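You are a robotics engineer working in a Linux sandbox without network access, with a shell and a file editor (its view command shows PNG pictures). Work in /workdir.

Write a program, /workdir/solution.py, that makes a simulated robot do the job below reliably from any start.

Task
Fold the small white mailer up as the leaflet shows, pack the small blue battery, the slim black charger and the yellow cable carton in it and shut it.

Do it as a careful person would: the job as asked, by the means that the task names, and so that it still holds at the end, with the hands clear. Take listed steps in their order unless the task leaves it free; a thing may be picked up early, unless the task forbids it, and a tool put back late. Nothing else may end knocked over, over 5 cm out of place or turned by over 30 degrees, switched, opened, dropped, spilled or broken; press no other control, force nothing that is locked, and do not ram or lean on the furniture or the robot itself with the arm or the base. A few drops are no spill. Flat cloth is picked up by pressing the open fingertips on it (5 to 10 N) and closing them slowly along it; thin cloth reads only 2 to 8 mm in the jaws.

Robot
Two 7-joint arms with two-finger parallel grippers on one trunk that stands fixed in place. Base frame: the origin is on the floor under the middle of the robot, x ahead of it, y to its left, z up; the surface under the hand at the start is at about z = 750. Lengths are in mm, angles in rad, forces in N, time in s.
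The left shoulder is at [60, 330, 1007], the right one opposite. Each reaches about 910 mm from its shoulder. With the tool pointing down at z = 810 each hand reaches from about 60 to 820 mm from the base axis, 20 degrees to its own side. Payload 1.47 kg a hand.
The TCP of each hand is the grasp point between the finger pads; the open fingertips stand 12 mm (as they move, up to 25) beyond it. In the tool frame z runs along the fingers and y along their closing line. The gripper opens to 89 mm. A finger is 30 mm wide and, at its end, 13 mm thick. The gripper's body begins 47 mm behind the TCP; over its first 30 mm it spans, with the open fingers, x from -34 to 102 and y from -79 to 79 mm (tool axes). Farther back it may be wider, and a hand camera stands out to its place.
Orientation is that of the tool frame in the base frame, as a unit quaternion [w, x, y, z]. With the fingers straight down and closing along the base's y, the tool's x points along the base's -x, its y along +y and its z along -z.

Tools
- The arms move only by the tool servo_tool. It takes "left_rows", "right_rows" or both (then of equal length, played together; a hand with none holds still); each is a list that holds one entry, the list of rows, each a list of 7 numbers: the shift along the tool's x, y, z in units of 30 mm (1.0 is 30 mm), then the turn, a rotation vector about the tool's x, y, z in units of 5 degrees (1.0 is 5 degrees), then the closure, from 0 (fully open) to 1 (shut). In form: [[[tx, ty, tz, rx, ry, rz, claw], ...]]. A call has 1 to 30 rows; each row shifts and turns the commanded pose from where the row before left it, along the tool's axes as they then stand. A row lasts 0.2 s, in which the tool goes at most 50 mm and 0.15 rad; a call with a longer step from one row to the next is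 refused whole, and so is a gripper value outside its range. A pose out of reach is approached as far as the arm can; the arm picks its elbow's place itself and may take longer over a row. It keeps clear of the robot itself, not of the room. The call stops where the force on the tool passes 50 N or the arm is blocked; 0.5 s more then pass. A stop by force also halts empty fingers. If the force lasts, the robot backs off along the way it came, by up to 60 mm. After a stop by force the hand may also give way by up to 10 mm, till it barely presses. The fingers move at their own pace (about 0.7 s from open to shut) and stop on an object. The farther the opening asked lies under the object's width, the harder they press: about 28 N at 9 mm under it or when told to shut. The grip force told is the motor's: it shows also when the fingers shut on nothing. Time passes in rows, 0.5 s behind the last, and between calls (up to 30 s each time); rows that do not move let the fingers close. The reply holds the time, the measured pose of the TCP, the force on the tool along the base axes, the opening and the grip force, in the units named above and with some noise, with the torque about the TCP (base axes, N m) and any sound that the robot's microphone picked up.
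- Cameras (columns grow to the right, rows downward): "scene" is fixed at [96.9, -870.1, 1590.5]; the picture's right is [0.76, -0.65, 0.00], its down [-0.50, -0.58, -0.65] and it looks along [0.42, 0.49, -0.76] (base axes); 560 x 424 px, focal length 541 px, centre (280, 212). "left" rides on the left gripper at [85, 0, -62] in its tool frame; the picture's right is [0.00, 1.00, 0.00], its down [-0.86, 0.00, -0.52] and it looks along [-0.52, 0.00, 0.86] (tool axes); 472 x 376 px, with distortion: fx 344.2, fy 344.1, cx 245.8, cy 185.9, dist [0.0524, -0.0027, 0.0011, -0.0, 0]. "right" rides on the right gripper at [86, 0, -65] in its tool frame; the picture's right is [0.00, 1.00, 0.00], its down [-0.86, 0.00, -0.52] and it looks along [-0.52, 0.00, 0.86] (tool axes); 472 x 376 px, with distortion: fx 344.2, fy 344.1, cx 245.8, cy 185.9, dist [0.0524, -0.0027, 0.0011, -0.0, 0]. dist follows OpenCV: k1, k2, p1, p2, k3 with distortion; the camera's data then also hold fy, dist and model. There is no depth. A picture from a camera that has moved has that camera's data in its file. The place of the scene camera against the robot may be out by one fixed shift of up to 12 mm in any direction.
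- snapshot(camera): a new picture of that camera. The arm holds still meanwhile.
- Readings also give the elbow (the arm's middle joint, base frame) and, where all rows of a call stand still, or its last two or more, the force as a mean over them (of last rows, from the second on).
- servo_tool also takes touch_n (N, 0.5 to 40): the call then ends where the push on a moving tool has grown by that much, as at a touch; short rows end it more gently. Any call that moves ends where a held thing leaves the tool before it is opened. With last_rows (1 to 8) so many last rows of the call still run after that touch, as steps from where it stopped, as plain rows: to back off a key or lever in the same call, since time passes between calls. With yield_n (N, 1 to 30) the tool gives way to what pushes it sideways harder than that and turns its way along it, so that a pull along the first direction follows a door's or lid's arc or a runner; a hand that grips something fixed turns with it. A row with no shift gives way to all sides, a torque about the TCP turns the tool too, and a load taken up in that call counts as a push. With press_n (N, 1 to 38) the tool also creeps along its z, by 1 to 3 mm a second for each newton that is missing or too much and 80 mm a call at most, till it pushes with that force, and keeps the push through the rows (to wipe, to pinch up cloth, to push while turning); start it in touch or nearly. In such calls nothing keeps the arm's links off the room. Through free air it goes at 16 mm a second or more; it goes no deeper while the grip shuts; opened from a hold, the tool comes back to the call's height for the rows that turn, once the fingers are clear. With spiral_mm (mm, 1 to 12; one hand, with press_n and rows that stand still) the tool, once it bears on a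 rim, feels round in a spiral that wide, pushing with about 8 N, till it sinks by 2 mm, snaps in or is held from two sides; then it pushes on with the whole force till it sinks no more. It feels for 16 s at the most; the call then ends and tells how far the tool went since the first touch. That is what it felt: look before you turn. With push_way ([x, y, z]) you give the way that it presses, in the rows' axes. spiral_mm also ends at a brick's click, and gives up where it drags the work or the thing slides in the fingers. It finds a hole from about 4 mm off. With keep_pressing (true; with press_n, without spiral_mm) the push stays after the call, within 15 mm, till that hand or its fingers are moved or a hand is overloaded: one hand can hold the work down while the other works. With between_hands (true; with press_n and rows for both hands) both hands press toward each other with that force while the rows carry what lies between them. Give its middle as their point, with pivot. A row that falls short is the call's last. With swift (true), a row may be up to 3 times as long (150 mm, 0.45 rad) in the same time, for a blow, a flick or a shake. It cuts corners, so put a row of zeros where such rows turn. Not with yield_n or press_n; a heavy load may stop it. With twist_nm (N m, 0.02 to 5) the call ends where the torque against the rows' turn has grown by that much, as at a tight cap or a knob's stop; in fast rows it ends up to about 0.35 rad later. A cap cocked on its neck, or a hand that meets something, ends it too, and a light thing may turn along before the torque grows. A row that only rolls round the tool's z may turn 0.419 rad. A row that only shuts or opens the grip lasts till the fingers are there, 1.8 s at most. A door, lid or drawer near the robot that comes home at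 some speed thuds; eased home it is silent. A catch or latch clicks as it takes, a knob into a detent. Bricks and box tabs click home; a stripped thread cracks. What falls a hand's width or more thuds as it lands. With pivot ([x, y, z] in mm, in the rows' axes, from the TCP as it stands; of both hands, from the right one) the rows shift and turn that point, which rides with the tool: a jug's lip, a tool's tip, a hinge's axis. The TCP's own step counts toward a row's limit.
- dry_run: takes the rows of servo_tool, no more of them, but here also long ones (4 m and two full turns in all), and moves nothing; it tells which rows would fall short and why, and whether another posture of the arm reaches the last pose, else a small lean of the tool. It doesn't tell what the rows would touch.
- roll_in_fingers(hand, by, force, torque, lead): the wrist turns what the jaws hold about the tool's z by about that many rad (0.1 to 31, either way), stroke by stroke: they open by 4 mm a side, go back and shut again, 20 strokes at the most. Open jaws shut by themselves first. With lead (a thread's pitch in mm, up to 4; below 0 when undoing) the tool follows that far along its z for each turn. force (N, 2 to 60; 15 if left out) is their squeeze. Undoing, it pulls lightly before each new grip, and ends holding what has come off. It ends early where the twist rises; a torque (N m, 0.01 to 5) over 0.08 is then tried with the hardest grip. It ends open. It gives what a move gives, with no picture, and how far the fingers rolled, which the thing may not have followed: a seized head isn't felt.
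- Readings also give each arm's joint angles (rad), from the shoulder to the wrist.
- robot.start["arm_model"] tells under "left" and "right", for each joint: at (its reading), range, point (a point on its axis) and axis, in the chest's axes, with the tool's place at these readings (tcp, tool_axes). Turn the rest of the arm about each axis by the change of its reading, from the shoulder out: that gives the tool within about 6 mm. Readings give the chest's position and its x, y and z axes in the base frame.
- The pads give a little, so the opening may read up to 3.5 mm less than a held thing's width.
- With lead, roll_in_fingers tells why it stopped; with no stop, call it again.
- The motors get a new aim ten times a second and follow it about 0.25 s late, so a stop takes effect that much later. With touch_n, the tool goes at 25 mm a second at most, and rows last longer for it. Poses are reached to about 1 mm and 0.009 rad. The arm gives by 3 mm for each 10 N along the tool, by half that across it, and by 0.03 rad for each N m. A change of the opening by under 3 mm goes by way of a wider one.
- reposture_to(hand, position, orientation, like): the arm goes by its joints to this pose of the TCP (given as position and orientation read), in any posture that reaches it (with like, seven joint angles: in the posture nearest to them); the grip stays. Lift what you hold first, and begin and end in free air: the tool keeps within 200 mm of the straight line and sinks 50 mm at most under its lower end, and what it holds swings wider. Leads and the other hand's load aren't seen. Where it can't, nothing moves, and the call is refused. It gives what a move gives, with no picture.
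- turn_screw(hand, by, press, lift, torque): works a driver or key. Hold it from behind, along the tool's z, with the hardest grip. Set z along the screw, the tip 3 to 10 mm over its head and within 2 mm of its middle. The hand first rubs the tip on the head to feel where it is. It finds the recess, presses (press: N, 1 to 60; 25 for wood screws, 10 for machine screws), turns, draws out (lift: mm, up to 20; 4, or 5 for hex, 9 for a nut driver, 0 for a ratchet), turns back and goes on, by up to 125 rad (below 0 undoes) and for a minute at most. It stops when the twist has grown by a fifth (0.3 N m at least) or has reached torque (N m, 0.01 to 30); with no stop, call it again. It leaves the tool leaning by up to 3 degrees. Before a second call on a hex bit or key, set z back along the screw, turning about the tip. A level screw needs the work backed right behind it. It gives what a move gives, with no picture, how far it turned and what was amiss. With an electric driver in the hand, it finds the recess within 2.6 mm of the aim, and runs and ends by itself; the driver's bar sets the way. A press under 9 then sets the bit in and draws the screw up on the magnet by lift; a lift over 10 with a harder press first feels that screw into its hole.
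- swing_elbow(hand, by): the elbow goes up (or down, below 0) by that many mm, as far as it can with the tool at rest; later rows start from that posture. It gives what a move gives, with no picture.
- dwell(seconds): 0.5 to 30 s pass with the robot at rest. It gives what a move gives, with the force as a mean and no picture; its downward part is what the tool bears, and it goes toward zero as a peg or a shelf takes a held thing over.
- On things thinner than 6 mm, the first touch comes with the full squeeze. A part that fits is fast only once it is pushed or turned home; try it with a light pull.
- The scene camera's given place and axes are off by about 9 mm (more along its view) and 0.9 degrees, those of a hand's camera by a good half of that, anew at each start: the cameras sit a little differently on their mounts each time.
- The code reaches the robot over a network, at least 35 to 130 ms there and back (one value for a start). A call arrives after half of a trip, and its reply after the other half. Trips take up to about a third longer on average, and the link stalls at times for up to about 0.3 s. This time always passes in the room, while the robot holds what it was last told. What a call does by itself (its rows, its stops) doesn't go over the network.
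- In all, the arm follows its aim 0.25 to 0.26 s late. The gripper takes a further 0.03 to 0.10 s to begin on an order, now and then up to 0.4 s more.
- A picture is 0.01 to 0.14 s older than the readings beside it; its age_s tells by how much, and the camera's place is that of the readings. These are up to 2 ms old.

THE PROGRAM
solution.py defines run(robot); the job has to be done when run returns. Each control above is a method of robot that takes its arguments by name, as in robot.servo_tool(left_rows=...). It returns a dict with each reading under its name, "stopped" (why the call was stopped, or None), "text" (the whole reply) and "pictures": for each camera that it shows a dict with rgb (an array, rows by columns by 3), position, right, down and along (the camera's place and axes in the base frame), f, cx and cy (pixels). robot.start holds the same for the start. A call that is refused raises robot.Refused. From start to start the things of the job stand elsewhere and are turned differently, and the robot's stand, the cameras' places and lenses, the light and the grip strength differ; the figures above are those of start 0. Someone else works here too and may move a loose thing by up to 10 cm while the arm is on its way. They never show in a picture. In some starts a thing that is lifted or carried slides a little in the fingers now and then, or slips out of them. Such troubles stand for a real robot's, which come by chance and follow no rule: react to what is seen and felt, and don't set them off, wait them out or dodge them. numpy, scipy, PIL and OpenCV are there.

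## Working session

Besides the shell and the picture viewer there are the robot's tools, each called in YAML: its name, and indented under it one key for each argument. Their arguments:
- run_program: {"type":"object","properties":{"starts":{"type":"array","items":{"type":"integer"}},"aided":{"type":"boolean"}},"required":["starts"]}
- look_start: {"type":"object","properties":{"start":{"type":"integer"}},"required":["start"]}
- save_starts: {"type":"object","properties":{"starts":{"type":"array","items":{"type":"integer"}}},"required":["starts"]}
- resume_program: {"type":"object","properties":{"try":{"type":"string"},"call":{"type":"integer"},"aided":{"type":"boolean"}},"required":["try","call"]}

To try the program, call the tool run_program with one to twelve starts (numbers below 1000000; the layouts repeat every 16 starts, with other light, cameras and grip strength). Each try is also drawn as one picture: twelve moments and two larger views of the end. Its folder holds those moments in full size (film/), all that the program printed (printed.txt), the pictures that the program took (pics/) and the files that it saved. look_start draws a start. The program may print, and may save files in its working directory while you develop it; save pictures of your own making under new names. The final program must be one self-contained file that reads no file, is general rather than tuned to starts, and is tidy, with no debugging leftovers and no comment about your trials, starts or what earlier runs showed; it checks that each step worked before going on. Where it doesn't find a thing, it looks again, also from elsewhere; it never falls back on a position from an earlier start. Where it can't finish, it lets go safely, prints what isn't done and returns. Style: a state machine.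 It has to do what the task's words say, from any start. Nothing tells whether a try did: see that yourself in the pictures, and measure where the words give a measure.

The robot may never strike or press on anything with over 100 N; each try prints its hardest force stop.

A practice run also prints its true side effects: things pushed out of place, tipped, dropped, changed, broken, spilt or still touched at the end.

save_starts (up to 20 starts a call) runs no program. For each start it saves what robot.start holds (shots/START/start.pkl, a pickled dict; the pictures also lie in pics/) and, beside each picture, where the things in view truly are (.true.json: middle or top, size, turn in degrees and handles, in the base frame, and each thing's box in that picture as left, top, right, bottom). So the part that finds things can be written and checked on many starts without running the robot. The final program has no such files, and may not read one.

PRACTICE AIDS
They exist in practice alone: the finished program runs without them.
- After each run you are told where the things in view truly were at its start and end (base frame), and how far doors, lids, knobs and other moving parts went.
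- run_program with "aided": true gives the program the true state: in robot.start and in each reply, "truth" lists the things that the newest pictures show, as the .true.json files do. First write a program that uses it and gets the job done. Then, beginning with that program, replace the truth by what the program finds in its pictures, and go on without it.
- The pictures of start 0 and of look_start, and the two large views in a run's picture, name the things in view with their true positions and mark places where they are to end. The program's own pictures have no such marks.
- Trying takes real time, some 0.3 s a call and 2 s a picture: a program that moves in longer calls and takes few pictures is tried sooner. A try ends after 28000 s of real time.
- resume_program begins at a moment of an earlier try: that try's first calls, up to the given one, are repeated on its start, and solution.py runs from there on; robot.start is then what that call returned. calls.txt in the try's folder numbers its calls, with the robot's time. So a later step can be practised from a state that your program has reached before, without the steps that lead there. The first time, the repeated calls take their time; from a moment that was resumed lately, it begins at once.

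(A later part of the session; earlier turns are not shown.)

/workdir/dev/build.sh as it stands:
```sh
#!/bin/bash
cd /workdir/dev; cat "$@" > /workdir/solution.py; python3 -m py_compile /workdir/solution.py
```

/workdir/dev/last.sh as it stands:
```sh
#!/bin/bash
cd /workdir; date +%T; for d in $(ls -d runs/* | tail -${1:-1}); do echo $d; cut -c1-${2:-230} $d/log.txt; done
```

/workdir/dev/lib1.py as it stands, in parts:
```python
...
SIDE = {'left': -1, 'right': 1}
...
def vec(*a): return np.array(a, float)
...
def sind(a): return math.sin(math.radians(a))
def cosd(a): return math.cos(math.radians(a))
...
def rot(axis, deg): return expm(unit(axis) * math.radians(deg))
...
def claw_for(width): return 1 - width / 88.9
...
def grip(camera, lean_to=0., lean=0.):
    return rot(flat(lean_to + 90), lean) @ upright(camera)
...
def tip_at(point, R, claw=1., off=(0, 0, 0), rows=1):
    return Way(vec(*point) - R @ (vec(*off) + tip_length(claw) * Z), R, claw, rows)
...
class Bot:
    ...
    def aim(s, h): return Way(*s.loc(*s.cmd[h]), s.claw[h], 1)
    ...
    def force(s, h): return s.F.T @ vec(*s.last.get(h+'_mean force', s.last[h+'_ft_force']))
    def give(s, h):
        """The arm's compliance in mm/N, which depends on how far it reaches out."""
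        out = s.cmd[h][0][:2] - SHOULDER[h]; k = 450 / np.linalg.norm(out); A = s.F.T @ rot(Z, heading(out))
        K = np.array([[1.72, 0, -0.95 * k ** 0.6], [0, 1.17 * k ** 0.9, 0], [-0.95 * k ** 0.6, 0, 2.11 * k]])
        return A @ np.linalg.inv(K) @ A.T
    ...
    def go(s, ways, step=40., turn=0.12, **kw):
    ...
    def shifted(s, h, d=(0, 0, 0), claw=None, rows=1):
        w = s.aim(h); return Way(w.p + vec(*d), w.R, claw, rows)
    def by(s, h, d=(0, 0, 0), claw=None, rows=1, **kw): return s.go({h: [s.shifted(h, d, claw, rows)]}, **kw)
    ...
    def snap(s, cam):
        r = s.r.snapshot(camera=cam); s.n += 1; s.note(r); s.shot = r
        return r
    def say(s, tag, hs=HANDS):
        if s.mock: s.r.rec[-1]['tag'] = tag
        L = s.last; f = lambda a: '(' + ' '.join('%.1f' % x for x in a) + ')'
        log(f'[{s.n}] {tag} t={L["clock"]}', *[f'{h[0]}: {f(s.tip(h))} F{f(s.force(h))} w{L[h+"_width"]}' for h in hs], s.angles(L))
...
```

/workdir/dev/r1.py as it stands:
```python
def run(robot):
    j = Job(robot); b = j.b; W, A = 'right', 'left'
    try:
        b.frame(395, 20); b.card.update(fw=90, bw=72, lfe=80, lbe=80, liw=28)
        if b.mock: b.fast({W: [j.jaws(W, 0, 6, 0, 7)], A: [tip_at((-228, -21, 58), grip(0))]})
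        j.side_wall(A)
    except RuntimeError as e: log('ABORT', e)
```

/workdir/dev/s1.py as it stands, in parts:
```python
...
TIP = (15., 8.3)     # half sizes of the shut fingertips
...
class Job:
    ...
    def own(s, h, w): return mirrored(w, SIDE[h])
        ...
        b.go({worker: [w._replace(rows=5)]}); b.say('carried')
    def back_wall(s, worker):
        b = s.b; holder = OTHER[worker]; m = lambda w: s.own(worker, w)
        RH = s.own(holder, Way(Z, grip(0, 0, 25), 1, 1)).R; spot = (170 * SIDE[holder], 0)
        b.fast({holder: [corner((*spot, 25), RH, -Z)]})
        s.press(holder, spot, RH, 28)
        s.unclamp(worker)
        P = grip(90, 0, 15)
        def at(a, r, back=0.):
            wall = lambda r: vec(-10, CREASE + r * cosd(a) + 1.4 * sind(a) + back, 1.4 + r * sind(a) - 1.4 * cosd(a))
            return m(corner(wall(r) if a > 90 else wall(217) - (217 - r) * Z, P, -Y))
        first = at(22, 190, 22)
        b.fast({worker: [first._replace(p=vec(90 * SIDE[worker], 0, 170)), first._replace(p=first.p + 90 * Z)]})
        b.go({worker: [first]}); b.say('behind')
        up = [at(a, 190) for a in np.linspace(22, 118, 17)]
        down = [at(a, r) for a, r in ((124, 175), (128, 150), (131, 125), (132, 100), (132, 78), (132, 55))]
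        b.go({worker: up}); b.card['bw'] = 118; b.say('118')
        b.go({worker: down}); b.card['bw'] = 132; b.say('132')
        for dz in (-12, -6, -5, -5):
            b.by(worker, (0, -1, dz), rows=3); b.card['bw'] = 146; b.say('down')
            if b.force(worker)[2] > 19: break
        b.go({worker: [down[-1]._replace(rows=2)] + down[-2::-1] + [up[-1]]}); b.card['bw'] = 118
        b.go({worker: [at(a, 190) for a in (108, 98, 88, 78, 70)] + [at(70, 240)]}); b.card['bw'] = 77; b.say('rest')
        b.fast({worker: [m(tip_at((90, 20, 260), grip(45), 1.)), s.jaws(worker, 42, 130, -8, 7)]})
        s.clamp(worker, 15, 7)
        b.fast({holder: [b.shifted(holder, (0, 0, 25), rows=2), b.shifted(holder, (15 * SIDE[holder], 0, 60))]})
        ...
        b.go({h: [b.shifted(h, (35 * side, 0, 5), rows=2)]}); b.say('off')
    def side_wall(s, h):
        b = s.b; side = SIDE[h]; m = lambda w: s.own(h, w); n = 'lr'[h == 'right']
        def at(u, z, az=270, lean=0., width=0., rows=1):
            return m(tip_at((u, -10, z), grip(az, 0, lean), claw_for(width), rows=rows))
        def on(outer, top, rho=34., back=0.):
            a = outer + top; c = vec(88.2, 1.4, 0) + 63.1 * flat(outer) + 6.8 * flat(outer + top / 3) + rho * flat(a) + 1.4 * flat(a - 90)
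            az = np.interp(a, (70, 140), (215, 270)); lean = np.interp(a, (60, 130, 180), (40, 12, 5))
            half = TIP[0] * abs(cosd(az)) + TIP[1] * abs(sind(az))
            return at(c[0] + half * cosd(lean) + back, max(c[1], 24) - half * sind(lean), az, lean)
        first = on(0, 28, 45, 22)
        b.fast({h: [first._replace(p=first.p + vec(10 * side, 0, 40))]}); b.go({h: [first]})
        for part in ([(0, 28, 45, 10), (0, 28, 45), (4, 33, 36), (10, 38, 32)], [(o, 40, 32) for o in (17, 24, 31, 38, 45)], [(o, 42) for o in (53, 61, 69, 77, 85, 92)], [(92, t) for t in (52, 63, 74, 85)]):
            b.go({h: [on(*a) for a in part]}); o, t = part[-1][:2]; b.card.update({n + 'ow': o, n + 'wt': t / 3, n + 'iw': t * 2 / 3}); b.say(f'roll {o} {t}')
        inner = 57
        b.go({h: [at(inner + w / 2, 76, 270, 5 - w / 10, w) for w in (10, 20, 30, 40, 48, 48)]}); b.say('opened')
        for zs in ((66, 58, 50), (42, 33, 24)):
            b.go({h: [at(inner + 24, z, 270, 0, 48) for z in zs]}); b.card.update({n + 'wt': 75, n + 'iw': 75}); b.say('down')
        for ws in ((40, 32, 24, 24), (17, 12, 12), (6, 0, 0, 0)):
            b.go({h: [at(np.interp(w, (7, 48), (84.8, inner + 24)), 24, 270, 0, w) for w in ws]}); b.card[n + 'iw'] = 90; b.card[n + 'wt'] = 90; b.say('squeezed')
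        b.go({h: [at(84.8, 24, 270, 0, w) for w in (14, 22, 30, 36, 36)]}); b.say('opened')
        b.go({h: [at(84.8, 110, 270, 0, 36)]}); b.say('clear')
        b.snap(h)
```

```bash
cd /workdir; cat dev/geo.py; ls runs | tail -8; cat runs/038*/log.txt | cut -c1-260; ls runs/038*/film runs/038*/pics
```

```text
import numpy as np, cv2, pickle, math
from scipy.spatial.transform import Rotation as Rot
X,Y,Z=np.eye(3)
def V(*a): return np.array(a,float)
def unit(v): v=np.asarray(v,float); return v/np.linalg.norm(v)
def rot(axis,deg): return Rot.from_rotvec(unit(axis)*math.radians(deg)).as_matrix()
def sind(a): return math.sin(math.radians(a))
def cosd(a): return math.cos(math.radians(a))
def tipz(claw): return float(np.interp(claw,[0,.125,.25,.375,.5,.625,.75,.875,1],[12.1,16.4,19.6,22.0,23.8,24.9,25.4,25.2,24.4]))
def hold(cam,lean_to=0,lean=0):
    """camera azimuth cam (deg from +u, ccw), hand leaning by lean towards azimuth lean_to"""
    x=V(cosd(cam),sind(cam),0); R=np.column_stack([x,np.cross(-Z,x),-Z])
    return rot(V(-sind(lean_to),cosd(lean_to),0),lean)@R
def at(point,R,claw=1.,off=(0,0,0)): return (V(*point)-R@(V(*off)+V(0,0,tipz(claw))),R,claw)
H=1.4
def panels():
    P={}
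    P['base']=(None,None,None,[(-88.2,-51.6),(88.2,-51.6),(88.2,51.6),(-88.2,51.6)])
    P['fw']=('base',(0,-51.6),-X,[(-84.7,-51.6),(84.7,-51.6),(84.7,-114.4),(10.5,-114.4),(7,-106.5),(0,-104),(-7,-106.5),(-10.5,-114.4),(-84.7,-114.4)])
    P['bw']=('base',(0,51.6),X,[(-84.7,51.6),(84.7,51.6),(84.7,114.4),(-84.7,114.4)])
    P['l']=('bw',(0,114.4),X,[(-77.3,114.4),(77.3,114.4),(77.3,214),(-77.3,214)])
    P['tf']=('l',(0,214),X,[(-72,214),(72,214),(72,250),(69,260),(62,266.5),(52,269),(-52,269),(-62,266.5),(-69,260),(-72,250)])
    for s,n in((1,'r'),(-1,'l')):
        m=lambda pts:[(s*a,b) for a,b in pts]
        P[n+'ow']=('base',(s*88.2,0),-s*Y,m([(88.2,-52),(151.3,-52),(151.3,52),(88.2,52)]))
        P[n+'wt']=(n+'ow',(s*151.3,0),-s*Y,m([(151.3,-48.5),(158.1,-48.5),(158.1,48.5),(151.3,48.5)]))
        P[n+'iw']=(n+'wt',(s*158.1,0),-s*Y,m([(158.1,-48.2),(217.7,-45.3),(217.7,-9),(221,-9),(221,9),(217.7,9),(217.7,45.3),(158.1,48.2)]))
        ear=[(84.7,54.3),(130,54.3),(132.5,57),(132.5,95.5),(107.5,110.3),(84.7,111.3)]
        P[n+'fe']=('fw',(s*84.7,0),-s*Y,m([(a,-b) for a,b in ear]))
        P[n+'be']=('bw',(s*84.7,0),-s*Y,m(ear))
        P[n+'lw']=('l',(s*77.3,0),-s*Y,m([(77.3,116.5),(88,118),(100,124),(112,134),(122,146),(130.5,159),(130.5,186.5),(77.3,205)]))
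    return P
PAN=panels()
def frames(ang):
    T={}
    for n,(par,piv,ax,_) in PAN.items():
        if par is None: T[n]=(np.eye(3),np.zeros(3)); continue
        R0,t0=T[par]; R=rot(ax,ang.get(n,0)); c=V(*piv,H)
        T[n]=(R0@R,R0@(c-R@c)+t0)
    return T
def _samples(poly,d=4):
    p=np.array(poly,float); out=[]
    for a,b in zip(p,np.roll(p,-1,0)):
        n=max(1,int(np.linalg.norm(b-a)/2.5)); out+= [a+(b-a)*k/n for k in range(n)]
    for x in np.arange(p[:,0].min(),p[:,0].max(),d):
        for y in np.arange(p[:,1].min(),p[:,1].max(),d):
            if cv2.pointPolygonTest(p.astype('f4'),(x,y),False)>0: out.append((x,y))
    o=np.array(out); return np.c_[o,np.full(len(o),H)]
SAM={n:_samples(v[3]) for n,v in PAN.items()}
def boxes(claw):
    w=44.45*(1-claw); t=tipz(claw); B=[]
    def add(n,lo,hi,R=np.eye(3),o=np.zeros(3)):
        lo,hi=np.minimum(lo,hi),np.maximum(lo,hi); B.append((n,o+R@(lo+hi)/2,R,(hi-lo)/2))
    for s in(1,-1):
        add('pad%+d'%s,V(-15,s*w,t-42),V(15,s*(w+8.3),t))
        add('back%+d'%s,V(-8,s*w,t-44),V(8,s*(w+13),t-8))
        add('link',V(-9,s*(w+2),t-72),V(9,s*(w+19),t-40))
        add('heel',V(-7,-8,-30),V(7,8,6),rot(X,s*38),V(0,s*(w+11),t-44))
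        add('knuckle',V(-8,s*52,-92),V(8,s*80,-45))
    add('body',V(-34,-52,-150),V(34,52,-47))
    add('xbox',V(-56,-20,-135),V(-34,20,-80))
    C=np.column_stack([[0.856,0,0.517],[0,1,0],[-0.517,0,0.856]])
    add('cam',V(-16,-16,-30),V(16,16,2),C,V(85,0,-63))
    add('arm',V(-6,-8,-45),V(6,8,45),rot(Y,48),V(65,0,-112))
    add('wrist',V(-45,-45,-290),V(45,45,-150))
    return B
def sdf(P,pose):
    p,R,claw=pose[:3]; L=(P-p)@R; out={}
    for n,c,S,h in boxes(claw):
        q=np.abs((L-c)@S)-h; d=np.linalg.norm(np.maximum(q,0),axis=1)+np.minimum(q.max(1),0)
        out[n]=min(out.get(n,1e9),d.min())
    return out
_g=np.array([(a,b,c) for a in np.linspace(-1,1,7) for b in np.linspace(-1,1,7) for c in np.linspace(-1,1,7) if max(abs(a),abs(b),abs(c))>.99])
def points(pose):
    p,R,claw=pose[:3]; return {n+str(i):(c+(_g*h)@S.T)@R.T+p for i,(n,c,S,h) in enumerate(boxes(claw))}
def handhand(a,b): return min(min(sdf(np.vstack(list(points(a).values())),b).values()),min(sdf(np.vstack(list(points(b).values())),a).values()))
def near(pose,ang,lim=12):
    T=frames(ang); out=[]
    for n,(R,t) in T.items():
        for k,d in sdf(SAM[n]@R.T+t,pose).items():
            if d-H<lim: out.append((round(d-H,1),n,k))
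    for k,P in points(pose).items():
        if P[:,2].min()<lim: out.append((round(P[:,2].min(),1),'table',k))
    return sorted(out)
def show(out): return ' '.join(f'{n}/{k}:{d:.0f}' for d,n,k in out)
# ---- arm
AM=pickle.load(open('/workdir/shots/0/start.pkl','rb'))['arm_model']
def fk(h,q):
    m=AM[h]; R=np.eye(3); t=np.zeros(3); ax=[];pt=[]
    for i in range(7):
        a,c=V(*m['axis'][i]),V(*m['point'][i]); ax.append(R@a); pt.append(R@c+t+V(0,0,1007))
        S=Rot.from_rotvec(unit(a)*(q[i]-m['at'][i])).as_matrix(); t=t+R@(c-S@c); R=R@S
    return R@V(*m['tcp'])+t+V(0,0,1007),R@np.array(m['tool_axes']).T,np.array(ax),np.array(pt)
def ik(h,p,R,q0,it=80,free7=True):
    q=np.array(q0,float); rg=np.array(AM[h]['range'])
    for _ in range(it):
        a,S,ax,pt=fk(h,q); e=np.r_[(p-a)/300,Rot.from_matrix(R@S.T).as_rotvec()]
        J=np.r_[np.cross(ax,a-pt).T/300,ax.T]; Ji=J.T@np.linalg.inv(J@J.T+1e-3*np.eye(6))
        g=np.zeros(7); g[2]=-0.2*q[2]
        d=Ji@e+(np.eye(7)-np.linalg.pinv(J)@J)@g; q+=d*min(1,0.3/max(abs(d).max(),1e-9))
        q[:6]=np.clip(q[:6],rg[:6,0],rg[:6,1])
    a,S,_,_=fk(h,q); q[6]=(q[6]+np.pi)%(2*np.pi)-np.pi
    return q,np.linalg.norm(p-a)+300*np.linalg.norm(Rot.from_matrix(R@S.T).as_rotvec())
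Q0=[0.5,0,0,2.0,0,1.2,0]
def reach(h,pose,xb=450,yb=30,yaw=-90):
    F=rot(Z,yaw); return ik(h,V(xb,yb,750)+F@pose[0],F@pose[1],Q0)
def draw(ang,poses,az=-60,el=25,size=420,sc=1.1,c0=(0,0,90)):
    d=V(cosd(el)*cosd(az),cosd(el)*sind(az),sind(el)); r=unit(np.cross(Z,d)); up=np.cross(d,r)
    im=np.full((size,size,3),(150,120,70),np.uint8); zb=np.full((size,size),-1e9); yy,xx=np.mgrid[:size,:size]
    def face(P,col):
        P=P-V(*c0); q=np.c_[size/2+sc*P@r,size/2-sc*P@up]; z=P@d
        A=np.c_[q,np.ones(len(q))]; k,_,rk,_=np.linalg.lstsq(A,z,rcond=None)
        m=np.zeros((size,size),'u1'); cv2.fillPoly(m,[np.round(q).astype('i4')],1); cv2.polylines(m,[np.round(q).astype('i4')],True,2)
        zz=np.clip(k[0]*xx+k[1]*yy+k[2],z.min(),z.max()); v=(m>0)&(zz>zb-0.3); zb[v]=zz[v]
        im[v&(m==1)]=col; im[v&(m==2)]=np.array(col)*0.5
    for n,(R,t) in frames(ang).items():
        P=np.c_[np.array(PAN[n][3]),np.full(len(PAN[n][3]),H)]@R.T+t; face(P,np.full(3,190+60*abs(R[:,2]@unit((.3,-.5,.8)))))
    for j,pose in enumerate(poses):
        p,R,claw=pose[:3]
        for n,c,S,h in boxes(claw):
            for a in range(3):
                for s in(1,-1):
                    P=np.array([np.roll([s,i,k],a) for i,k in((-1,-1),(-1,1),(1,1),(1,-1))])*h
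                    face((P@S.T+c)@R.T+p,np.array([(90,120,220),(220,100,90)][j%2])*(0.6+0.13*a))
    return im
def save(n,ims,cols=4):
    ims=list(ims); ims+=[ims[0]*0]*(-len(ims)%cols)
    cv2.imwrite('/workdir/pics/'+n+'.png',np.vstack([np.hstack(ims[i:i+cols]) for i in range(0,len(ims),cols)])[:,:,::-1])
031_start8
032_start8
033_start8
034_start9
035_start8
036_start8
037_start8
038_start8
   ELBOW [69.2, 454.8, 1276.0]
   swing left [  92.  363. 1302.]
   ELBOW [119.1, 423.6, 1283.4]
   ELBOW [110.5, 432.4, 1285.4]
[4] roll 10 38 t=139.6 l: (-192.3 -11.2 27.9) F(-0.7 0.3 -0.6) w0.0 r: (48.8 -52.4 6.8) F(2.7 -0.6 20.1) w3.2 liw=43 fw=89 rfe=-11 lwt=5 row=1 low=7 lfe=77 bw=72 rbe=-1 lbe=73 M=[ 1. -1.  2.] y-90 t0
   ELBOW [64.8, 423.2, 1289.5]
[5] roll 45 40 t=141.2 l: (-155.3 -11.3 76.0) F(-1.2 0.8 0.3) w0.0 r: (48.8 -52.5 6.7) F(2.2 -1.0 18.4) w3.2 liw=65 fw=89 rfe=-11 lwt=13 row=1 low=24 lfe=78 lbe=73 bw=72 rbe=-1 M=[ 1. -1.  1.] y-90 t0
[6] roll 92 42 t=144.1 l: (-70.8 -10.9 93.6) F(0.4 0.2 0.3) w0.0 r: (48.7 -52.4 6.5) F(0.9 -0.2 17.8) w2.9 fw=89 rfe=-11 lfe=77 row=1 lbe=73 low=7 l=1 bw=72 rbe=-1 M=[ 1. -1.  2.] y-90 t0
[7] roll 92 85 t=145.5 l: (-57.1 -8.2 73.5) F(0.0 0.2 0.0) w0.0 r: (48.7 -52.5 6.2) F(-0.3 1.6 15.9) w2.9 fw=89 rfe=-11 lfe=77 lbe=73 row=1 low=7 l=1 bw=72 rbe=-1 M=[ 1. -1.  2.] y-90 t0
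[8] opened t=147.3 l: (-81.1 -9.2 77.1) F(1.2 -0.2 -0.4) w47.8 r: (48.7 -52.5 6.1) F(0.4 0.1 16.8) w2.9 fw=89 rfe=-11 lfe=77 lbe=73 row=1 low=7 liw=36 bw=72 l=1 M=[ 1. -1.  2.] y-90 t0
[9] down t=148.5 l: (-79.4 -10.1 50.4) F(0.1 -0.5 -0.4) w47.8 r: (48.7 -52.5 6.0) F(1.3 1.2 15.8) w2.9 lfe=77 fw=89 rfe=-11 lbe=73 low=7 row=1 liw=36 bw=72 rbe=-1 M=[ 1. -1.  2.] y-90 t0
[10] down t=149.7 l: (-81.4 -10.2 24.0) F(0.2 -0.3 0.3) w47.8 r: (48.6 -52.5 5.9) F(1.6 -0.3 15.5) w2.9 lfe=77 lbe=73 fw=89 rfe=-11 low=7 row=1 liw=36 bw=72 rbe=-1 M=[ 1. -1.  2.] y-90 t0
[11] squeezed t=151.8 l: (-83.3 -8.5 23.3) F(-0.3 0.5 0.2) w24.1 r: (48.6 -52.5 5.7) F(1.2 1.2 15.6) w2.9 lfe=78 lbe=73 fw=89 rfe=-11 low=7 row=1 liw=36 bw=72 rbe=-1 M=[ 1. -1.  2.] y-90 t0
[12] squeezed t=153.0 l: (-83.5 -8.5 23.5) F(-0.3 -0.3 -0.5) w11.6 r: (48.8 -52.7 5.8) F(1.5 1.3 15.6) w2.9 lfe=86 lbe=73 fw=89 rfe=-11 low=7 row=1 liw=36 bw=72 rbe=-1 M=[ 1. -1.  2.] y-90 t0
[13] squeezed t=154.6 l: (-84.1 -9.0 23.9) F(-0.5 0.4 0.3) w2.9 r: (48.9 -52.7 5.7) F(1.3 0.5 15.9) w2.9 lfe=90 lbe=73 fw=89 low=7 rfe=-11 row=1 liw=36 bw=72 rbe=-1 M=[ 1. -1.  2.] y-90 t0
[14] opened t=156.4 l: (-84.5 -9.3 22.7) F(0.2 0.6 0.2) w36.2 r: (48.8 -52.7 5.7) F(1.4 0.2 17.4) w2.9 lfe=77 lbe=73 fw=89 low=7 rfe=-11 row=1 liw=36 bw=72 rbe=-1 M=[ 1. -1.  2.] y-90 t0
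[15] clear t=157.6 l: (-85.1 -10.5 109.2) F(0.4 -0.7 -0.5) w36.2 r: (48.8 -52.7 5.6) F(-0.3 0.3 15.4) w2.9 fw=89 rfe=-11 row=1 lfe=77 lbe=73 bw=72 rbe=-1 l=1 low=7 liw=36 M=[ 1. -1.  2.] y-90 t0
runs/038_start8/film:
00_93s.png
01_99s.png
02_104s.png
03_111s.png
04_116s.png
05_123s.png
06_123s.png
07_130s.png
08_137s.png
09_146s.png
10_155s.png
11_158s.png

runs/038_start8/pics:
137_left.json
137_left.png
```

View /workdir/start0/pics/000_scene.png

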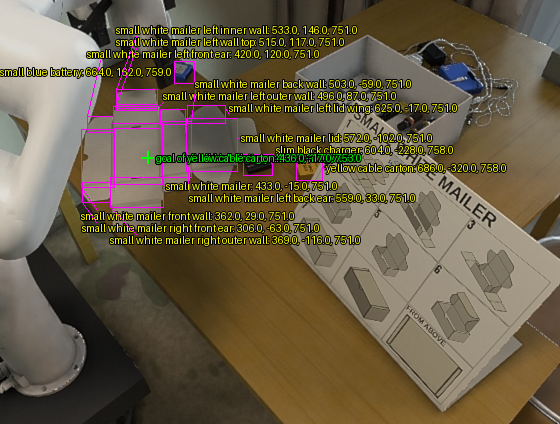

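```bash
cd /workdir/dev; python3 - <<'E'
s=open('s1.py').read()
i=s.index("    def side_wall(s, h):")
s=s[:i]+'''    def side_wall(s, h):
        b = s.b; side = SIDE[h]; m = lambda w: s.own(h, w); n = 'lr'[h == 'right']
        def at(u, z, az=270, lean=0., width=0., rows=1):
            """The inner edge of the fingertips (of the inner one's pad, when open) at u, z."""
            half = TIP[0] * abs(cosd(az)) + TIP[1] * abs(sind(az)) if width == 0 else width / 2
            return m(tip_at((u + half * cosd(lean), -6, z - half * sind(lean)), grip(az, 0, lean), claw_for(width), rows=rows))
        def on(a, r=51.):
            return at(88.2 + r * cosd(a) + 1.4 * sind(a), 1.4 + r * sind(a) - 1.4 * cosd(a), np.interp(a, (40, 90), (215, 270)), np.interp(a, (40, 90), (40, 18)))
        b.go({h: [at(240, 60, 215, 40), at(228, 24, 215, 40)]}); b.say('behind')
        for us in ((210, 198, 188, 178), (168, 158, 148, 140, 133)):
            b.go({h: [at(u, 24, 215, 40) for u in us]}); b.card.update({n + 'ow': 28, n + 'iw': 36}); b.say('scoop')
        for As in ((36, 44, 52, 60), (68, 76, 84, 90, 92)):
            b.go({h: [on(a) for a in As]}); b.card[n + 'ow'] = As[-1]; b.say('raised')
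        b.go({h: [at(u, z, 270, 18) for u, z in ((89, 60), (89, 68), (87, 72), (82, 73), (76, 73))]}); b.card.update({n + 'wt': 50}); b.say('top')
        b.go({h: [at(u, z, 270, 18) for u, z in ((69, 73), (62, 74), (54, 76))]}); b.say('over')
        b.go({h: [at(60, 76, 270, 18, w) for w in (12, 22, 32, 42, 48, 48)]}); b.say('opened')
        for zs in ((66, 58, 50), (42, 33, 24)):
            b.go({h: [at(58, z, 270, np.interp(z, (30, 66), (0, 15)), 44) for z in zs]}); b.card.update({n + 'wt': 75, n + 'iw': 75}); b.say('down')
        jaws = lambda w, z=24: at(np.interp(w, (7, 30, 44), (81.3, 61, 58)), z, 270, 0, w)
        for ws in ((37, 30, 24, 24), (17, 12, 12), (6, .1, .1, .1)):
            b.go({h: [jaws(w) if w > 1 else at(84.8, 24, 270, 0, w) for w in ws]}); b.card[n + 'iw'] = 90; b.card[n + 'wt'] = 90; b.say('squeezed')
        b.go({h: [at(84.8 - w / 2, 24, 270, 0, w) for w in (14, 22, 30, 36, 36)]}); b.say('opened')
        b.go({h: [at(84.8 - 18, 110, 270, 0, 36)]}); b.say('clear')
        b.snap(h)
'''
open('s1.py','w').write(s)
E
./build.sh lib1.py s1.py r1.py; time python3 mock.py 2
```

```text
2 behind t6  lj7=-190     r:fw/back-1 r:fw/pad-1 r:fw/heel0 r:fw/link1 r:base/pad1 l:table/pad2
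3 scoop t7  lj7=-188     r:fw/back-1 r:fw/pad-1 r:fw/heel0 r:fw/link1 r:base/pad1 l:table/pad2
4 scoop t9  lj7=-185     l:liw/body-10 l:liw/pad-5 l:lwt/pad-5 l:liw/knuckle-4 l:low/pad-4 l:liw/heel-4
5 raised t11  lj7=-181     l:liw/body-7 l:liw/knuckle-6 l:lwt/pad-5 l:liw/pad-5 l:low/pad-5 l:liw/back-4
6 raised t13 hh54 lj7=-178     l:lwt/back-3 l:low/back-3 l:lfe/pad-3 l:liw/back-2 l:low/pad-2 r:fw/back-1
7 top t15 hh45 lj7=-172     r:fw/back-1 r:fw/pad-1 r:fw/heel0 r:fw/link1 l:lwt/back1 l:lwt/pad1
8 over t16 hh27 lj7=-168     l:liw/pad-1 l:lwt/pad-1 l:low/pad2
9 opened t18 hh30 lj7=-169     l:liw/pad-1 l:lwt/pad-1 l:low/pad2
10 down t19 hh26 lj7=-166     r:fw/back-1 r:fw/pad-1 r:fw/heel0 r:fw/link1 r:base/pad1 r:table/pad4
11 down t20 hh19 lj7=-155     l:liw/pad-2 l:liw/back2
12 squeezed t22 hh18 lj7=-152     l:lfe/back-4 l:lfe/pad-4 r:fw/back-1 r:fw/pad-1 l:lbe/pad-1 r:fw/heel0
13 squeezed t23 hh19 lj7=-152     l:lfe/back-6 l:lfe/pad-6 l:lbe/pad-1 l:low/pad0 l:low/back0 l:lwt/back1
14 squeezed t24 hh21 lj7=-152     l:lfe/back-7 l:liw/back-7 l:lfe/pad-6 l:liw/pad-5 l:lwt/back-5 l:low/pad-4
15 opened t26 hh21 lj7=-152     l:lfe/back-3 l:lfe/pad-3 r:fw/back-1 r:fw/pad-1 l:lbe/pad-1 l:liw/back0
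16 clear t27 hh22 lj7=-146    
real	0m8.753s
user	0m8.302s
sys	0m0.212s
```

resume_program:
  try: "037_start8"
  call: 92
  aided: true

```text
start 8: the program ran to its end; ended at 160 s after 16 calls; force stops 0; side effects: spares mailer front is still touched; picture: runs/039_start8/film.png
truly, at the start (base frame, mm): small white mailer middle [484.0, 35.0, 751.0], turned -89.0 degrees; small blue battery middle [651.0, 280.0, 759.0], turned -34.0 degrees; small white mailer inside top [488.0, 35.0, 753.0], turned -89.0 degrees; slim black charger middle [575.0, -246.0, 758.0], turned 107.0 degrees; yellow cable carton middle [587.0, -321.0, 758.0], turned -111.0 degrees; small white mailer left front ear middle [401.0, 141.0, 751.0], turned to -0.0 degrees (shut 90.0, open 0.0); small white mailer left outer wall middle [482.0, 155.0, 751.0], turned to -0.0 degrees (shut 90.0, open 0.0); small white mailer left wall top middle [482.0, 190.0, 751.0], turned to -0.0 degrees (shut 90.0, open 0.0); small white mailer left inner wall middle [481.0, 224.0, 751.0], turned to 0.0 degrees (shut 90.0, open 0.0); small white mailer front wall middle [401.0, 34.0, 751.0], turned to 0.0 degrees (shut 90.0, open 0.0); small white mailer left back ear middle [564.0, 143.0, 751.0], turned to 0.0 degrees (shut 90.0, open 0.0); small white mailer right inner wall middle [486.0, -154.0, 751.0], turned to 0.0 degrees (shut 90.0, open 0.0); small white mailer right wall top middle [485.0, -120.0, 751.0], turned to -0.0 degrees (shut 90.0, open 0.0); small white mailer back wall middle [567.0, 36.0, 751.0], turned to -0.0 degrees (shut 90.0, open 0.0); small white mailer right front ear middle [403.0, -74.0, 751.0], turned to -0.0 degrees (shut 90.0, open 0.0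); small white mailer right outer wall middle [485.0, -85.0, 751.0], turned to -0.0 degrees (shut 90.0, open 0.0)
truly, at the end (base frame, mm): small white mailer middle [394.0, 19.0, 752.0], turned -90.0 degrees; small blue battery middle [651.0, 280.0, 759.0], turned -34.0 degrees; small white mailer inside top [398.0, 19.0, 753.0], turned -90.0 degrees; slim black charger middle [575.0, -246.0, 758.0], turned 107.0 degrees; yellow cable carton middle [587.0, -321.0, 758.0], turned -111.0 degrees; small white mailer front wall middle [342.0, 19.0, 783.0], turned to 89.3 degrees (shut 90.0, open 0.0); small white mailer right front ear middle [338.0, -88.0, 781.0], turned to -10.9 degrees (shut 90.0, open 0.0); small white mailer right outer wall middle [394.0, -101.0, 752.0], turned to 0.8 degrees (shut 90.0, open 0.0); small white mailer left lid wing middle [483.0, 119.0, 858.0], turned to 0.2 degrees (shut 90.0, open 0.0); small white mailer left front ear middle [364.0, 109.0, 782.0], turned to 77.4 degrees (shut 90.0, open 0.0); small white mailer left back ear middle [435.0, 111.0, 787.0], turned to 72.7 degrees (shut 90.0, open 0.0); small white mailer right wall top middle [394.0, -136.0, 752.0], turned to -0.0 degrees (shut 90.0, open 0.0); small white mailer back wall middle [456.0, 19.0, 781.0], turned to 70.5 degrees (shut 90.0, open 0.0); small white mailer right back ear middle [456.0, -88.0, 780.0], turned to -0.9 degrees (shut 90.0, open 0.0); small white mailer lid middle [483.0, 19.0, 858.0], turned to 0.8 degrees (shut 90.0, open 0.0); small white mailer left inner wall middle [394.0, 186.0, 781.0], turned to 72.2 degrees (shut 90.0, open 0.0)
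truly, parts that move: small white mailer left front ear turns from 90 (shut) to 0 (open) degrees: -0 at the start, -0 to 77.4 on the way, 77.4 at the end; small white mailer left outer wall turns from 90 (shut) to 0 (open) degrees: -0 at the start, -0 to 4.9 on the way, 0 at the end; small white mailer left wall top turns from 90 (shut) to 0 (open) degrees: -0 at the start, -0 to 9.2 on the way, 1.1 at the end; small white mailer left inner wall turns from 90 (shut) to 0 (open) degrees: 0 at the start, 0 to 129 on the way, 72.2 at the end; small white mailer front wall turns from 90 (shut) to 0 (open) degrees: 0 at the start, 0 to 89.4 on the way, 89.3 at the end; small white mailer left back ear turns from 90 (shut) to 0 (open) degrees: 0 at the start, 0 to 72.7 on the way, 72.7 at the end; small white mailer right inner wall turns from 90 (shut) to 0 (open) degrees: 0 at the start, 0 to 0 on the way, -0 at the end; small white mailer right wall top turns from 90 (shut) to 0 (open) degrees: -0 at the start, -0 to -0 on the way, -0 at the end
```

```bash
/workdir/dev/last.sh 1 260
```

```text
10:44:26
runs/039_start8
   ELBOW [120.2, 434.8, 1278.0]
[1] behind t=137.7 l: (-241.7 -4.0 13.3) F(0.5 0.2 -0.3) w0.0 r: (48.8 -52.4 6.8) F(2.0 0.7 17.5) w3.2 fw=89 rfe=-11 liw=30 row=1 lwt=1 bw=72 rbe=-1 l=1 M=[ 1. -1.  2.] y-90 t0
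   ELBOW [125.1, 462.0, 1267.2]
[2] scoop t=139.2 l: (-190.1 -7.4 13.4) F(-1.0 0.1 -0.2) w0.0 r: (48.8 -52.5 6.7) F(1.8 0.6 18.4) w3.2 liw=40 fw=89 rfe=-11 lwt=4 row=1 low=5 bw=72 rbe=-1 M=[ 1. -1.  2.] y-90 t0
   ELBOW [142.3, 464.2, 1257.2]
[3] scoop t=140.8 l: (-146.7 -7.5 14.6) F(-1.3 -1.1 0.3) w0.0 r: (48.8 -52.4 6.6) F(1.6 0.3 17.2) w3.0 liw=129 lwt=9 fw=89 low=1 rfe=-11 row=1 bw=72 rbe=-1 M=[ 1. -1.  2.] y-90 t0
   ELBOW [123.4, 431.4, 1278.4]
[4] raised t=142.6 l: (-127.6 -6.5 37.4) F(-0.7 -0.3 0.5) w0.0 r: (48.8 -52.4 6.5) F(0.8 -0.0 17.3) w3.0 liw=127 fw=89 lwt=8 rfe=-11 low=4 row=1 bw=72 rbe=-1 M=[ 1. -1.  2.] y-90 t0
[5] raised t=145.1 l: (-95.3 -5.7 49.6) F(0.3 0.1 0.0) w0.0 r: (48.9 -52.4 6.2) F(1.2 1.6 16.9) w3.0 fw=89 rfe=-11 liw=72 lwt=1 row=1 bw=72 rbe=-1 l=1 M=[ 1. -1.  2.] y-90 t0
[6] top t=146.7 l: (-84.9 -6.2 70.4) F(-0.2 -0.8 0.0) w0.0 r: (48.9 -52.4 6.1) F(1.2 1.2 17.6) w3.0 fw=89 rfe=-11 row=1 liw=72 lwt=1 bw=72 rbe=-1 l=1 M=[ 1. -1.  2.] y-90 t0
[7] over t=147.9 l: (-61.6 -6.4 73.0) F(0.0 0.1 0.0) w0.0 r: (48.8 -52.4 6.0) F(0.5 1.0 15.0) w3.0 fw=89 rfe=-11 row=1 l=1 bw=72 liw=72 rbe=-1 lwt=1 M=[ 1. -1.  2.] y-90 t0
[8] opened t=149.8 l: (-82.5 -6.8 69.3) F(0.0 0.3 0.2) w47.9 r: (48.8 -52.5 5.8) F(1.0 0.6 15.5) w3.0 fw=89 rfe=-11 row=1 liw=72 lwt=1 bw=72 rbe=-1 l=1 M=[ 1. -1.  2.] y-90 t0
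[9] down t=151.0 l: (-79.9 -5.8 46.8) F(-0.4 0.4 0.5) w43.9 r: (48.8 -52.5 5.7) F(0.7 2.0 16.1) w3.0 fw=89 rfe=-11 row=1 liw=72 lwt=1 bw=72 rbe=-1 l=1 M=[ 1. -1.  2.] y-90 t0
[10] down t=152.2 l: (-80.5 -4.5 23.1) F(-0.7 0.2 -0.7) w43.9 r: (48.8 -52.5 5.7) F(1.4 -0.2 15.7) w3.0 fw=89 rfe=-11 lwt=1 liw=72 row=1 bw=72 rbe=-1 l=1 M=[ 1. -1.  2.] y-90 t0
[11] squeezed t=153.6 l: (-78.1 -5.0 24.3) F(-0.6 0.2 0.3) w23.9 r: (48.7 -52.5 5.7) F(1.7 -0.2 15.9) w3.0 fw=89 rfe=-11 lwt=1 liw=72 row=1 bw=70 rbe=-1 l=1 M=[ 1. -1.  2.] y-90 t0
[12] squeezed t=154.8 l: (-82.1 -5.9 24.1) F(0.5 0.1 -0.2) w12.4 r: (48.7 -52.5 5.5) F(0.9 -0.6 15.9) w3.0 fw=89 rfe=-11 liw=72 lwt=1 row=1 bw=70 rbe=-1 l=1 M=[ 1. -1.  2.] y-90 t0
[13] squeezed t=156.4 l: (-84.5 -5.4 23.4) F(1.3 -0.2 1.1) w2.8 r: (48.7 -52.5 5.5) F(1.0 0.6 16.0) w3.0 fw=89 rfe=-11 liw=72 lwt=1 row=1 bw=70 rbe=-1 l=1 M=[ 1. -1.  2.] y-90 t0
[14] opened t=158.5 l: (-84.2 -6.6 23.5) F(-1.0 -0.6 0.3) w35.5 r: (48.8 -52.5 5.5) F(0.9 1.2 16.0) w3.0 fw=89 rfe=-11 liw=72 lwt=1 row=1 bw=70 rbe=-1 l=1 M=[ 1. -1.  2.] y-90 t0
[15] clear t=159.8 l: (-86.2 -6.0 111.6) F(-0.7 0.5 0.0) w35.5 r: (48.7 -52.5 5.5) F(1.1 0.4 15.6) w3.0 fw=89 rfe=-11 row=1 bw=70 rbe=-1 l=1 liw=72 lwt=1 M=[ 1. -1.  2.] y-90 t0
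```

```bash
cd /workdir/dev; python3 - <<'E'
s=open('s1.py').read()
i=s.index("        def on(a, r=51.):"); j=s.index("        b.go({h: [at(u, z, 270, 18) for u, z in ((89, 60)")
s=s[:i]+'''        def on(a, az, lean, r=51.):
            return at(88.2 + r * cosd(a) + 1.4 * sind(a), 1.4 + r * sind(a) - 1.4 * cosd(a), az, lean)
        b.go({h: [at(236, 60, 180, 45), at(222, 26, 180, 52)]}); b.say('behind')
        for us in ((208, 196, 186, 178), (172, 166, 160), (153, 146, 139, 132)):
            b.go({h: [at(u, 26, 180, 52) for u in us]}); b.card.update({n + 'ow': 28, n + 'iw': 36}); b.say('scoop')
        for As in (((38, 180, 52), (47, 180, 52), (56, 185, 50), (64, 195, 47)), ((76, 240, 36), (86, 270, 24), (92, 270, 18))):
            b.go({h: [on(*a) for a in As]}); b.card[n + 'ow'] = As[-1][0]; b.say('raised')
'''+s[j:]
s=s.replace('''    def back_wall(s, worker):''','''    def shift(s, h, place, force=15):
        b = s.b; w = b.aim(h); up = b.give(h) @ b.force(h) + 8 * Z
        b.go({h: [b.shifted(h, up, rows=2)]})
        b.o = vec(*place, b.o[2])
        b.go({h: [w._replace(p=w.p + up), w._replace(p=w.p + up - 8 * Z, rows=2)]}, step=30); b.say('shifted')
        b.by(h, -force * b.give(h) @ Z, rows=4); b.say('clamped')
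    def back_wall(s, worker):''')
open('s1.py','w').write(s)
s=open('r1.py').read()
s=s.replace("        j.side_wall(A)","        j.shift(W, (395, -60)); j.side_wall(A)")
open('r1.py','w').write(s)
E
./build.sh lib1.py s1.py r1.py; time python3 mock.py 2 | sed 's/r:[a-z/0-9-]*//g'
```

```text
2  t5         
3 shifted t6           
4 clamped t8           
5 behind t10  lj7=-159          
6 scoop t11  lj7=-158          
7 scoop t13  lj7=-156     l:table/pad2
8 scoop t14  lj7=-155     l:liw/pad-6 l:lwt/pad-6 l:low/pad-5 l:liw/body0 l:liw/back1 l:lwt/back1
9 raised t16  lj7=-160        l:low/pad-4  l:liw/pad-3
10  t22  lj7=-152     l:low/pad-5    l:lwt/pad-4 
11 raised t27 hh59 lj7=185        l:low/pad-4 l:lwt/pad-4 
12 top t29 hh50 lj7=192          
13 over t30 hh32 lj7=194     l:liw/pad-1 l:lwt/pad-1 l:low/pad2
14 opened t32 hh35 lj7=194     l:liw/pad-1 l:lwt/pad-1 l:low/pad2
15 down t33 hh31 lj7=203          
16 down t34 hh24 lj7=209     l:liw/pad-2 l:liw/back2
17 squeezed t36 hh22 lj7=210        l:lfe/back-4 l:lfe/pad-4 
18 squeezed t37 hh24 lj7=210     l:lfe/back-6 l:lfe/pad-6 l:lbe/pad-1 l:low/pad0 l:low/back0 l:lwt/back1
19 squeezed t38 hh26 lj7=209     l:lfe/back-7 l:liw/back-7 l:lfe/pad-6 l:liw/pad-5 l:lwt/back-5 l:low/pad-4
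20 opened t40 hh26 lj7=209          
21 clear t41 hh27 lj7=220    
real	0m13.557s
user	0m12.792s
sys	0m0.236s
```

```bash
cd /workdir/dev; python3 - <<'E'
s=open('s1.py').read()
i=s.index("    def side_wall(s, h):")
t=s[i:].replace("return m(tip_at((u + half * cosd(lean), -6, z - half * sind(lean)), grip(az, 0, lean), claw_for(width), rows=rows))",
 "R = rot(X, np.interp(az, (90, 180), (17, 0))) @ grip(az, 0, lean)\n            return m(tip_at((u + half * cosd(lean), -8, z - half * sind(lean) + np.interp(az, (90, 180), (3, 0))), R, claw_for(width), rows=rows))")
t=t.replace('270','90').replace('(56, 185, 50), (64, 195, 47)','(56, 175, 50), (64, 165, 47)').replace('(76, 240, 36)','(76, 120, 36)')
open('s1.py','w').write(s[:i]+t)
E
./build.sh lib1.py s1.py r1.py; time python3 mock.py 5 '[8,10,12,16,18]' -40 25 | sed 's/r:[a-z/0-9-]*//g'
```

```text
5 behind t10  lj7=-159          
6 scoop t11  lj7=-158          
7 scoop t13  lj7=-156     l:table/pad2
8 scoop t14  lj7=-155     l:lwt/pad-5 l:liw/pad-5 l:low/pad-5 l:liw/body0 l:liw/back1 l:lwt/back1
9 raised t16  lj7=-153        l:low/pad-5  l:liw/pad-3
10 raised t19 hh54 REACH10        l:lfe/pad-3 
11 top t20 hh45          
12 over t22 hh24     l:lwt/pad-2 l:liw/pad-2 l:low/pad1
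13 opened t23 hh28     l:liw/pad-1 l:lwt/pad-1 l:low/pad1
14 down t25 hh22          
15 down t26 hh10     l:liw/pad-2 l:liw/back2
16 squeezed t27 hh6        l:lfe/pad-4  l:lfe/back-3
17 squeezed t28 hh11     l:lfe/pad-6 l:lfe/back-5 l:low/pad0 l:low/back0 l:lwt/back1 l:lwt/pad1
18 squeezed t30 hh14     l:lfe/back-8 l:liw/back-7 l:lwt/back-7 l:lfe/pad-6 l:liw/pad-5 l:lwt/pad-4
19 opened t31 hh15          
20 clear t33 hh16    
real	0m16.284s
user	0m14.192s
sys	0m0.727s
```

View /workdir/pics/a.png

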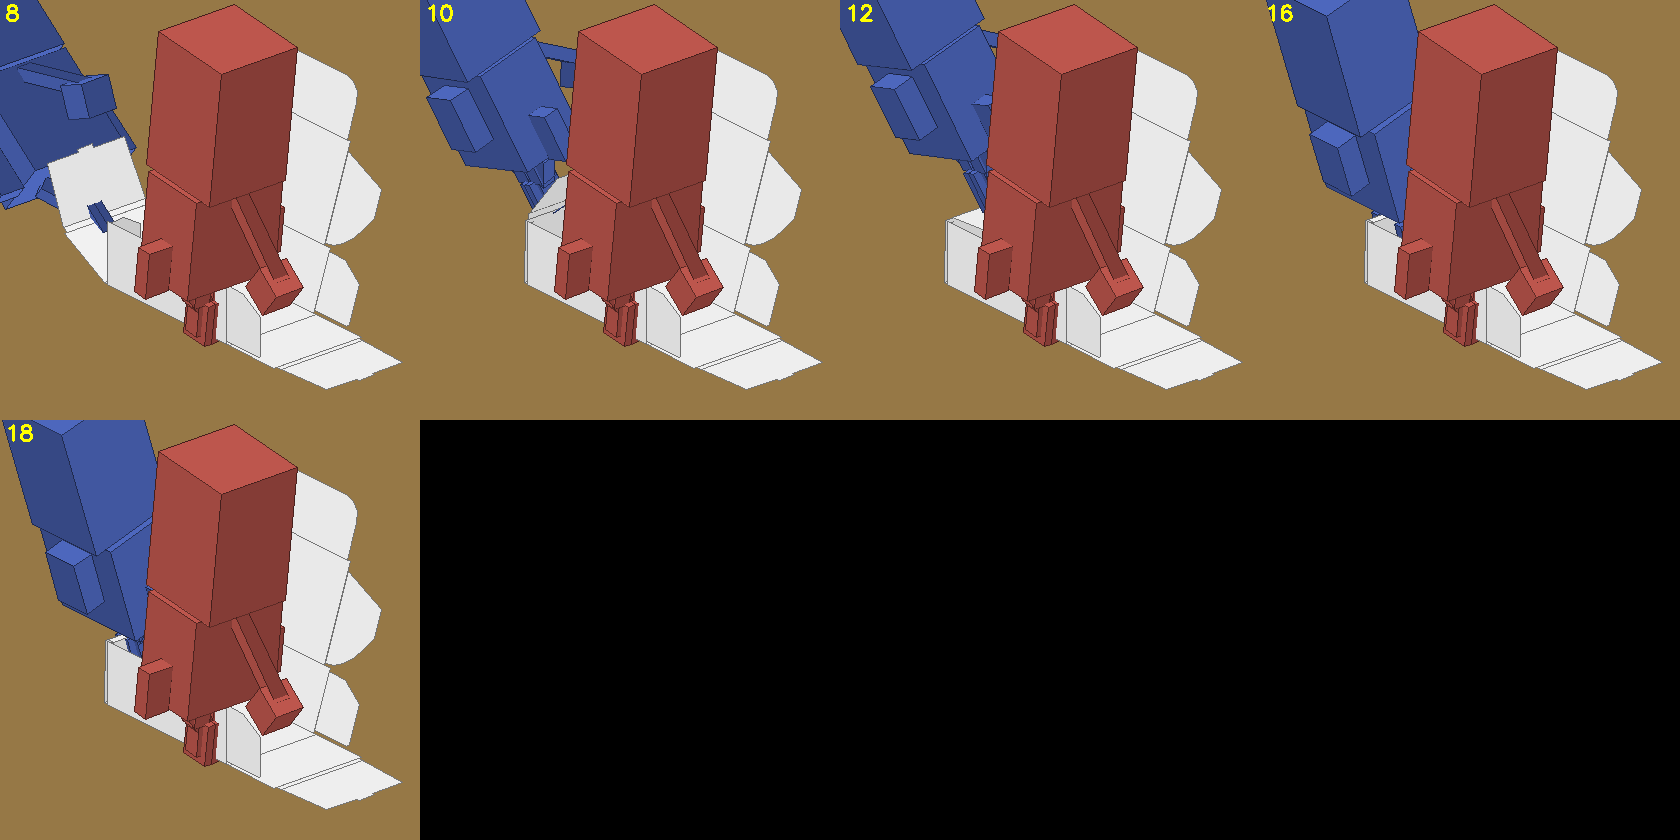

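```bash
cd /workdir/dev; python3 - <<'E'
s=open('s1.py').read()
i=s.index("    def side_wall(s, h):")
t=s[i:].replace("(30, 66), (0, 15)","(30, 66), (4, 15)").replace("z, 90, 0, w)","z, 90, 4, w)").replace("24, 90, 0, w)","24, 90, 3, w)")
open('s1.py','w').write(s[:i]+t)
E
./build.sh lib1.py s1.py r1.py
```

```text
(no output)
```

resume_program:
  try: "037_start8"
  call: 92
  aided: true

```text
start 8: the program ran to its end; ended at 160 s after 15 calls; force stops 1, the hardest at 50 N; side effects: spares mailer front is still touched; spares mailer left inner is still touched; picture: runs/040_start8/film.png
truly, at the start (base frame, mm): small white mailer middle [484.0, 35.0, 751.0], turned -89.0 degrees; small blue battery middle [651.0, 280.0, 759.0], turned -34.0 degrees; small white mailer inside top [488.0, 35.0, 753.0], turned -89.0 degrees; slim black charger middle [575.0, -246.0, 758.0], turned 107.0 degrees; yellow cable carton middle [587.0, -321.0, 758.0], turned -111.0 degrees; small white mailer left front ear middle [401.0, 141.0, 751.0], turned to -0.0 degrees (shut 90.0, open 0.0); small white mailer left outer wall middle [482.0, 155.0, 751.0], turned to -0.0 degrees (shut 90.0, open 0.0); small white mailer left wall top middle [482.0, 190.0, 751.0], turned to -0.0 degrees (shut 90.0, open 0.0); small white mailer left inner wall middle [481.0, 224.0, 751.0], turned to 0.0 degrees (shut 90.0, open 0.0); small white mailer front wall middle [401.0, 34.0, 751.0], turned to 0.0 degrees (shut 90.0, open 0.0); small white mailer left back ear middle [564.0, 143.0, 751.0], turned to 0.0 degrees (shut 90.0, open 0.0); small white mailer right inner wall middle [486.0, -154.0, 751.0], turned to 0.0 degrees (shut 90.0, open 0.0);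 small white mailer right wall top middle [485.0, -120.0, 751.0], turned to -0.0 degrees (shut 90.0, open 0.0); small white mailer back wall middle [567.0, 36.0, 751.0], turned to -0.0 degrees (shut 90.0, open 0.0); small white mailer right front ear middle [403.0, -74.0, 751.0], turned to -0.0 degrees (shut 90.0, open 0.0); small white mailer right outer wall middle [485.0, -85.0, 751.0], turned to -0.0 degrees (shut 90.0, open 0.0)
truly, at the end (base frame, mm): small white mailer middle [393.0, -62.0, 752.0], turned -90.0 degrees; small white mailer inside top [397.0, -62.0, 753.0], turned -90.0 degrees; slim black charger middle [575.0, -246.0, 758.0], turned 107.0 degrees; yellow cable carton middle [587.0, -321.0, 758.0], turned -111.0 degrees; small white mailer left inner wall middle [393.0, 6.0, 802.0], turned to 107.7 degrees (shut 90.0, open 0.0); small white mailer left wall top middle [393.0, 31.0, 818.0], turned to 25.6 degrees (shut 90.0, open 0.0); small white mailer left outer wall middle [393.0, 29.0, 783.0], turned to 84.7 degrees (shut 90.0, open 0.0); small white mailer front wall middle [341.0, -62.0, 783.0], turned to 89.2 degrees (shut 90.0, open 0.0); small white mailer right front ear middle [337.0, -169.0, 782.0], turned to -10.9 degrees (shut 90.0, open 0.0); small white mailer right outer wall middle [393.0, -182.0, 752.0], turned to 0.6 degrees (shut 90.0, open 0.0); small white mailer back wall middle [457.0, -62.0, 781.0], turned to 67.5 degrees (shut 90.0, open 0.0); small white mailer left lid wing middle [488.0, 38.0, 855.0], turned to 0.2 degrees (shut 90.0, open 0.0); small white mailer right wall top middle [393.0, -217.0, 752.0], turned to -0.0 degrees (shut 90.0, open 0.0); small white mailer right back ear middle [456.0, -170.0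, 779.0], turned to -0.9 degrees (shut 90.0, open 0.0); small white mailer lid middle [488.0, -62.0, 856.0], turned to -0.9 degrees (shut 90.0, open 0.0); small white mailer right inner wall middle [393.0, -251.0, 753.0], turned to -0.0 degrees (shut 90.0, open 0.0)
truly, parts that move: small white mailer left front ear turns from 90 (shut) to 0 (open) degrees: -0 at the start, -0 to -0 on the way, -0 at the end; small white mailer left outer wall turns from 90 (shut) to 0 (open) degrees: -0 at the start, -0 to 90.5 on the way, 84.7 at the end; small white mailer left wall top turns from 90 (shut) to 0 (open) degrees: -0 at the start, -0 to 31.2 on the way, 25.6 at the end; small white mailer left inner wall turns from 90 (shut) to 0 (open) degrees: 0 at the start, 0 to 108.7 on the way, 107.7 at the end; small white mailer front wall turns from 90 (shut) to 0 (open) degrees: 0 at the start, 0 to 89.4 on the way, 89.2 at the end; small white mailer left back ear turns from 90 (shut) to 0 (open) degrees: 0 at the start, 0 to 0 on the way, 0 at the end; small white mailer right inner wall turns from 90 (shut) to 0 (open) degrees: 0 at the start, 0 to 0 on the way, -0 at the end; small white mailer right wall top turns from 90 (shut) to 0 (open) degrees: -0 at the start, -0 to -0 on the way, -0 at the end
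```

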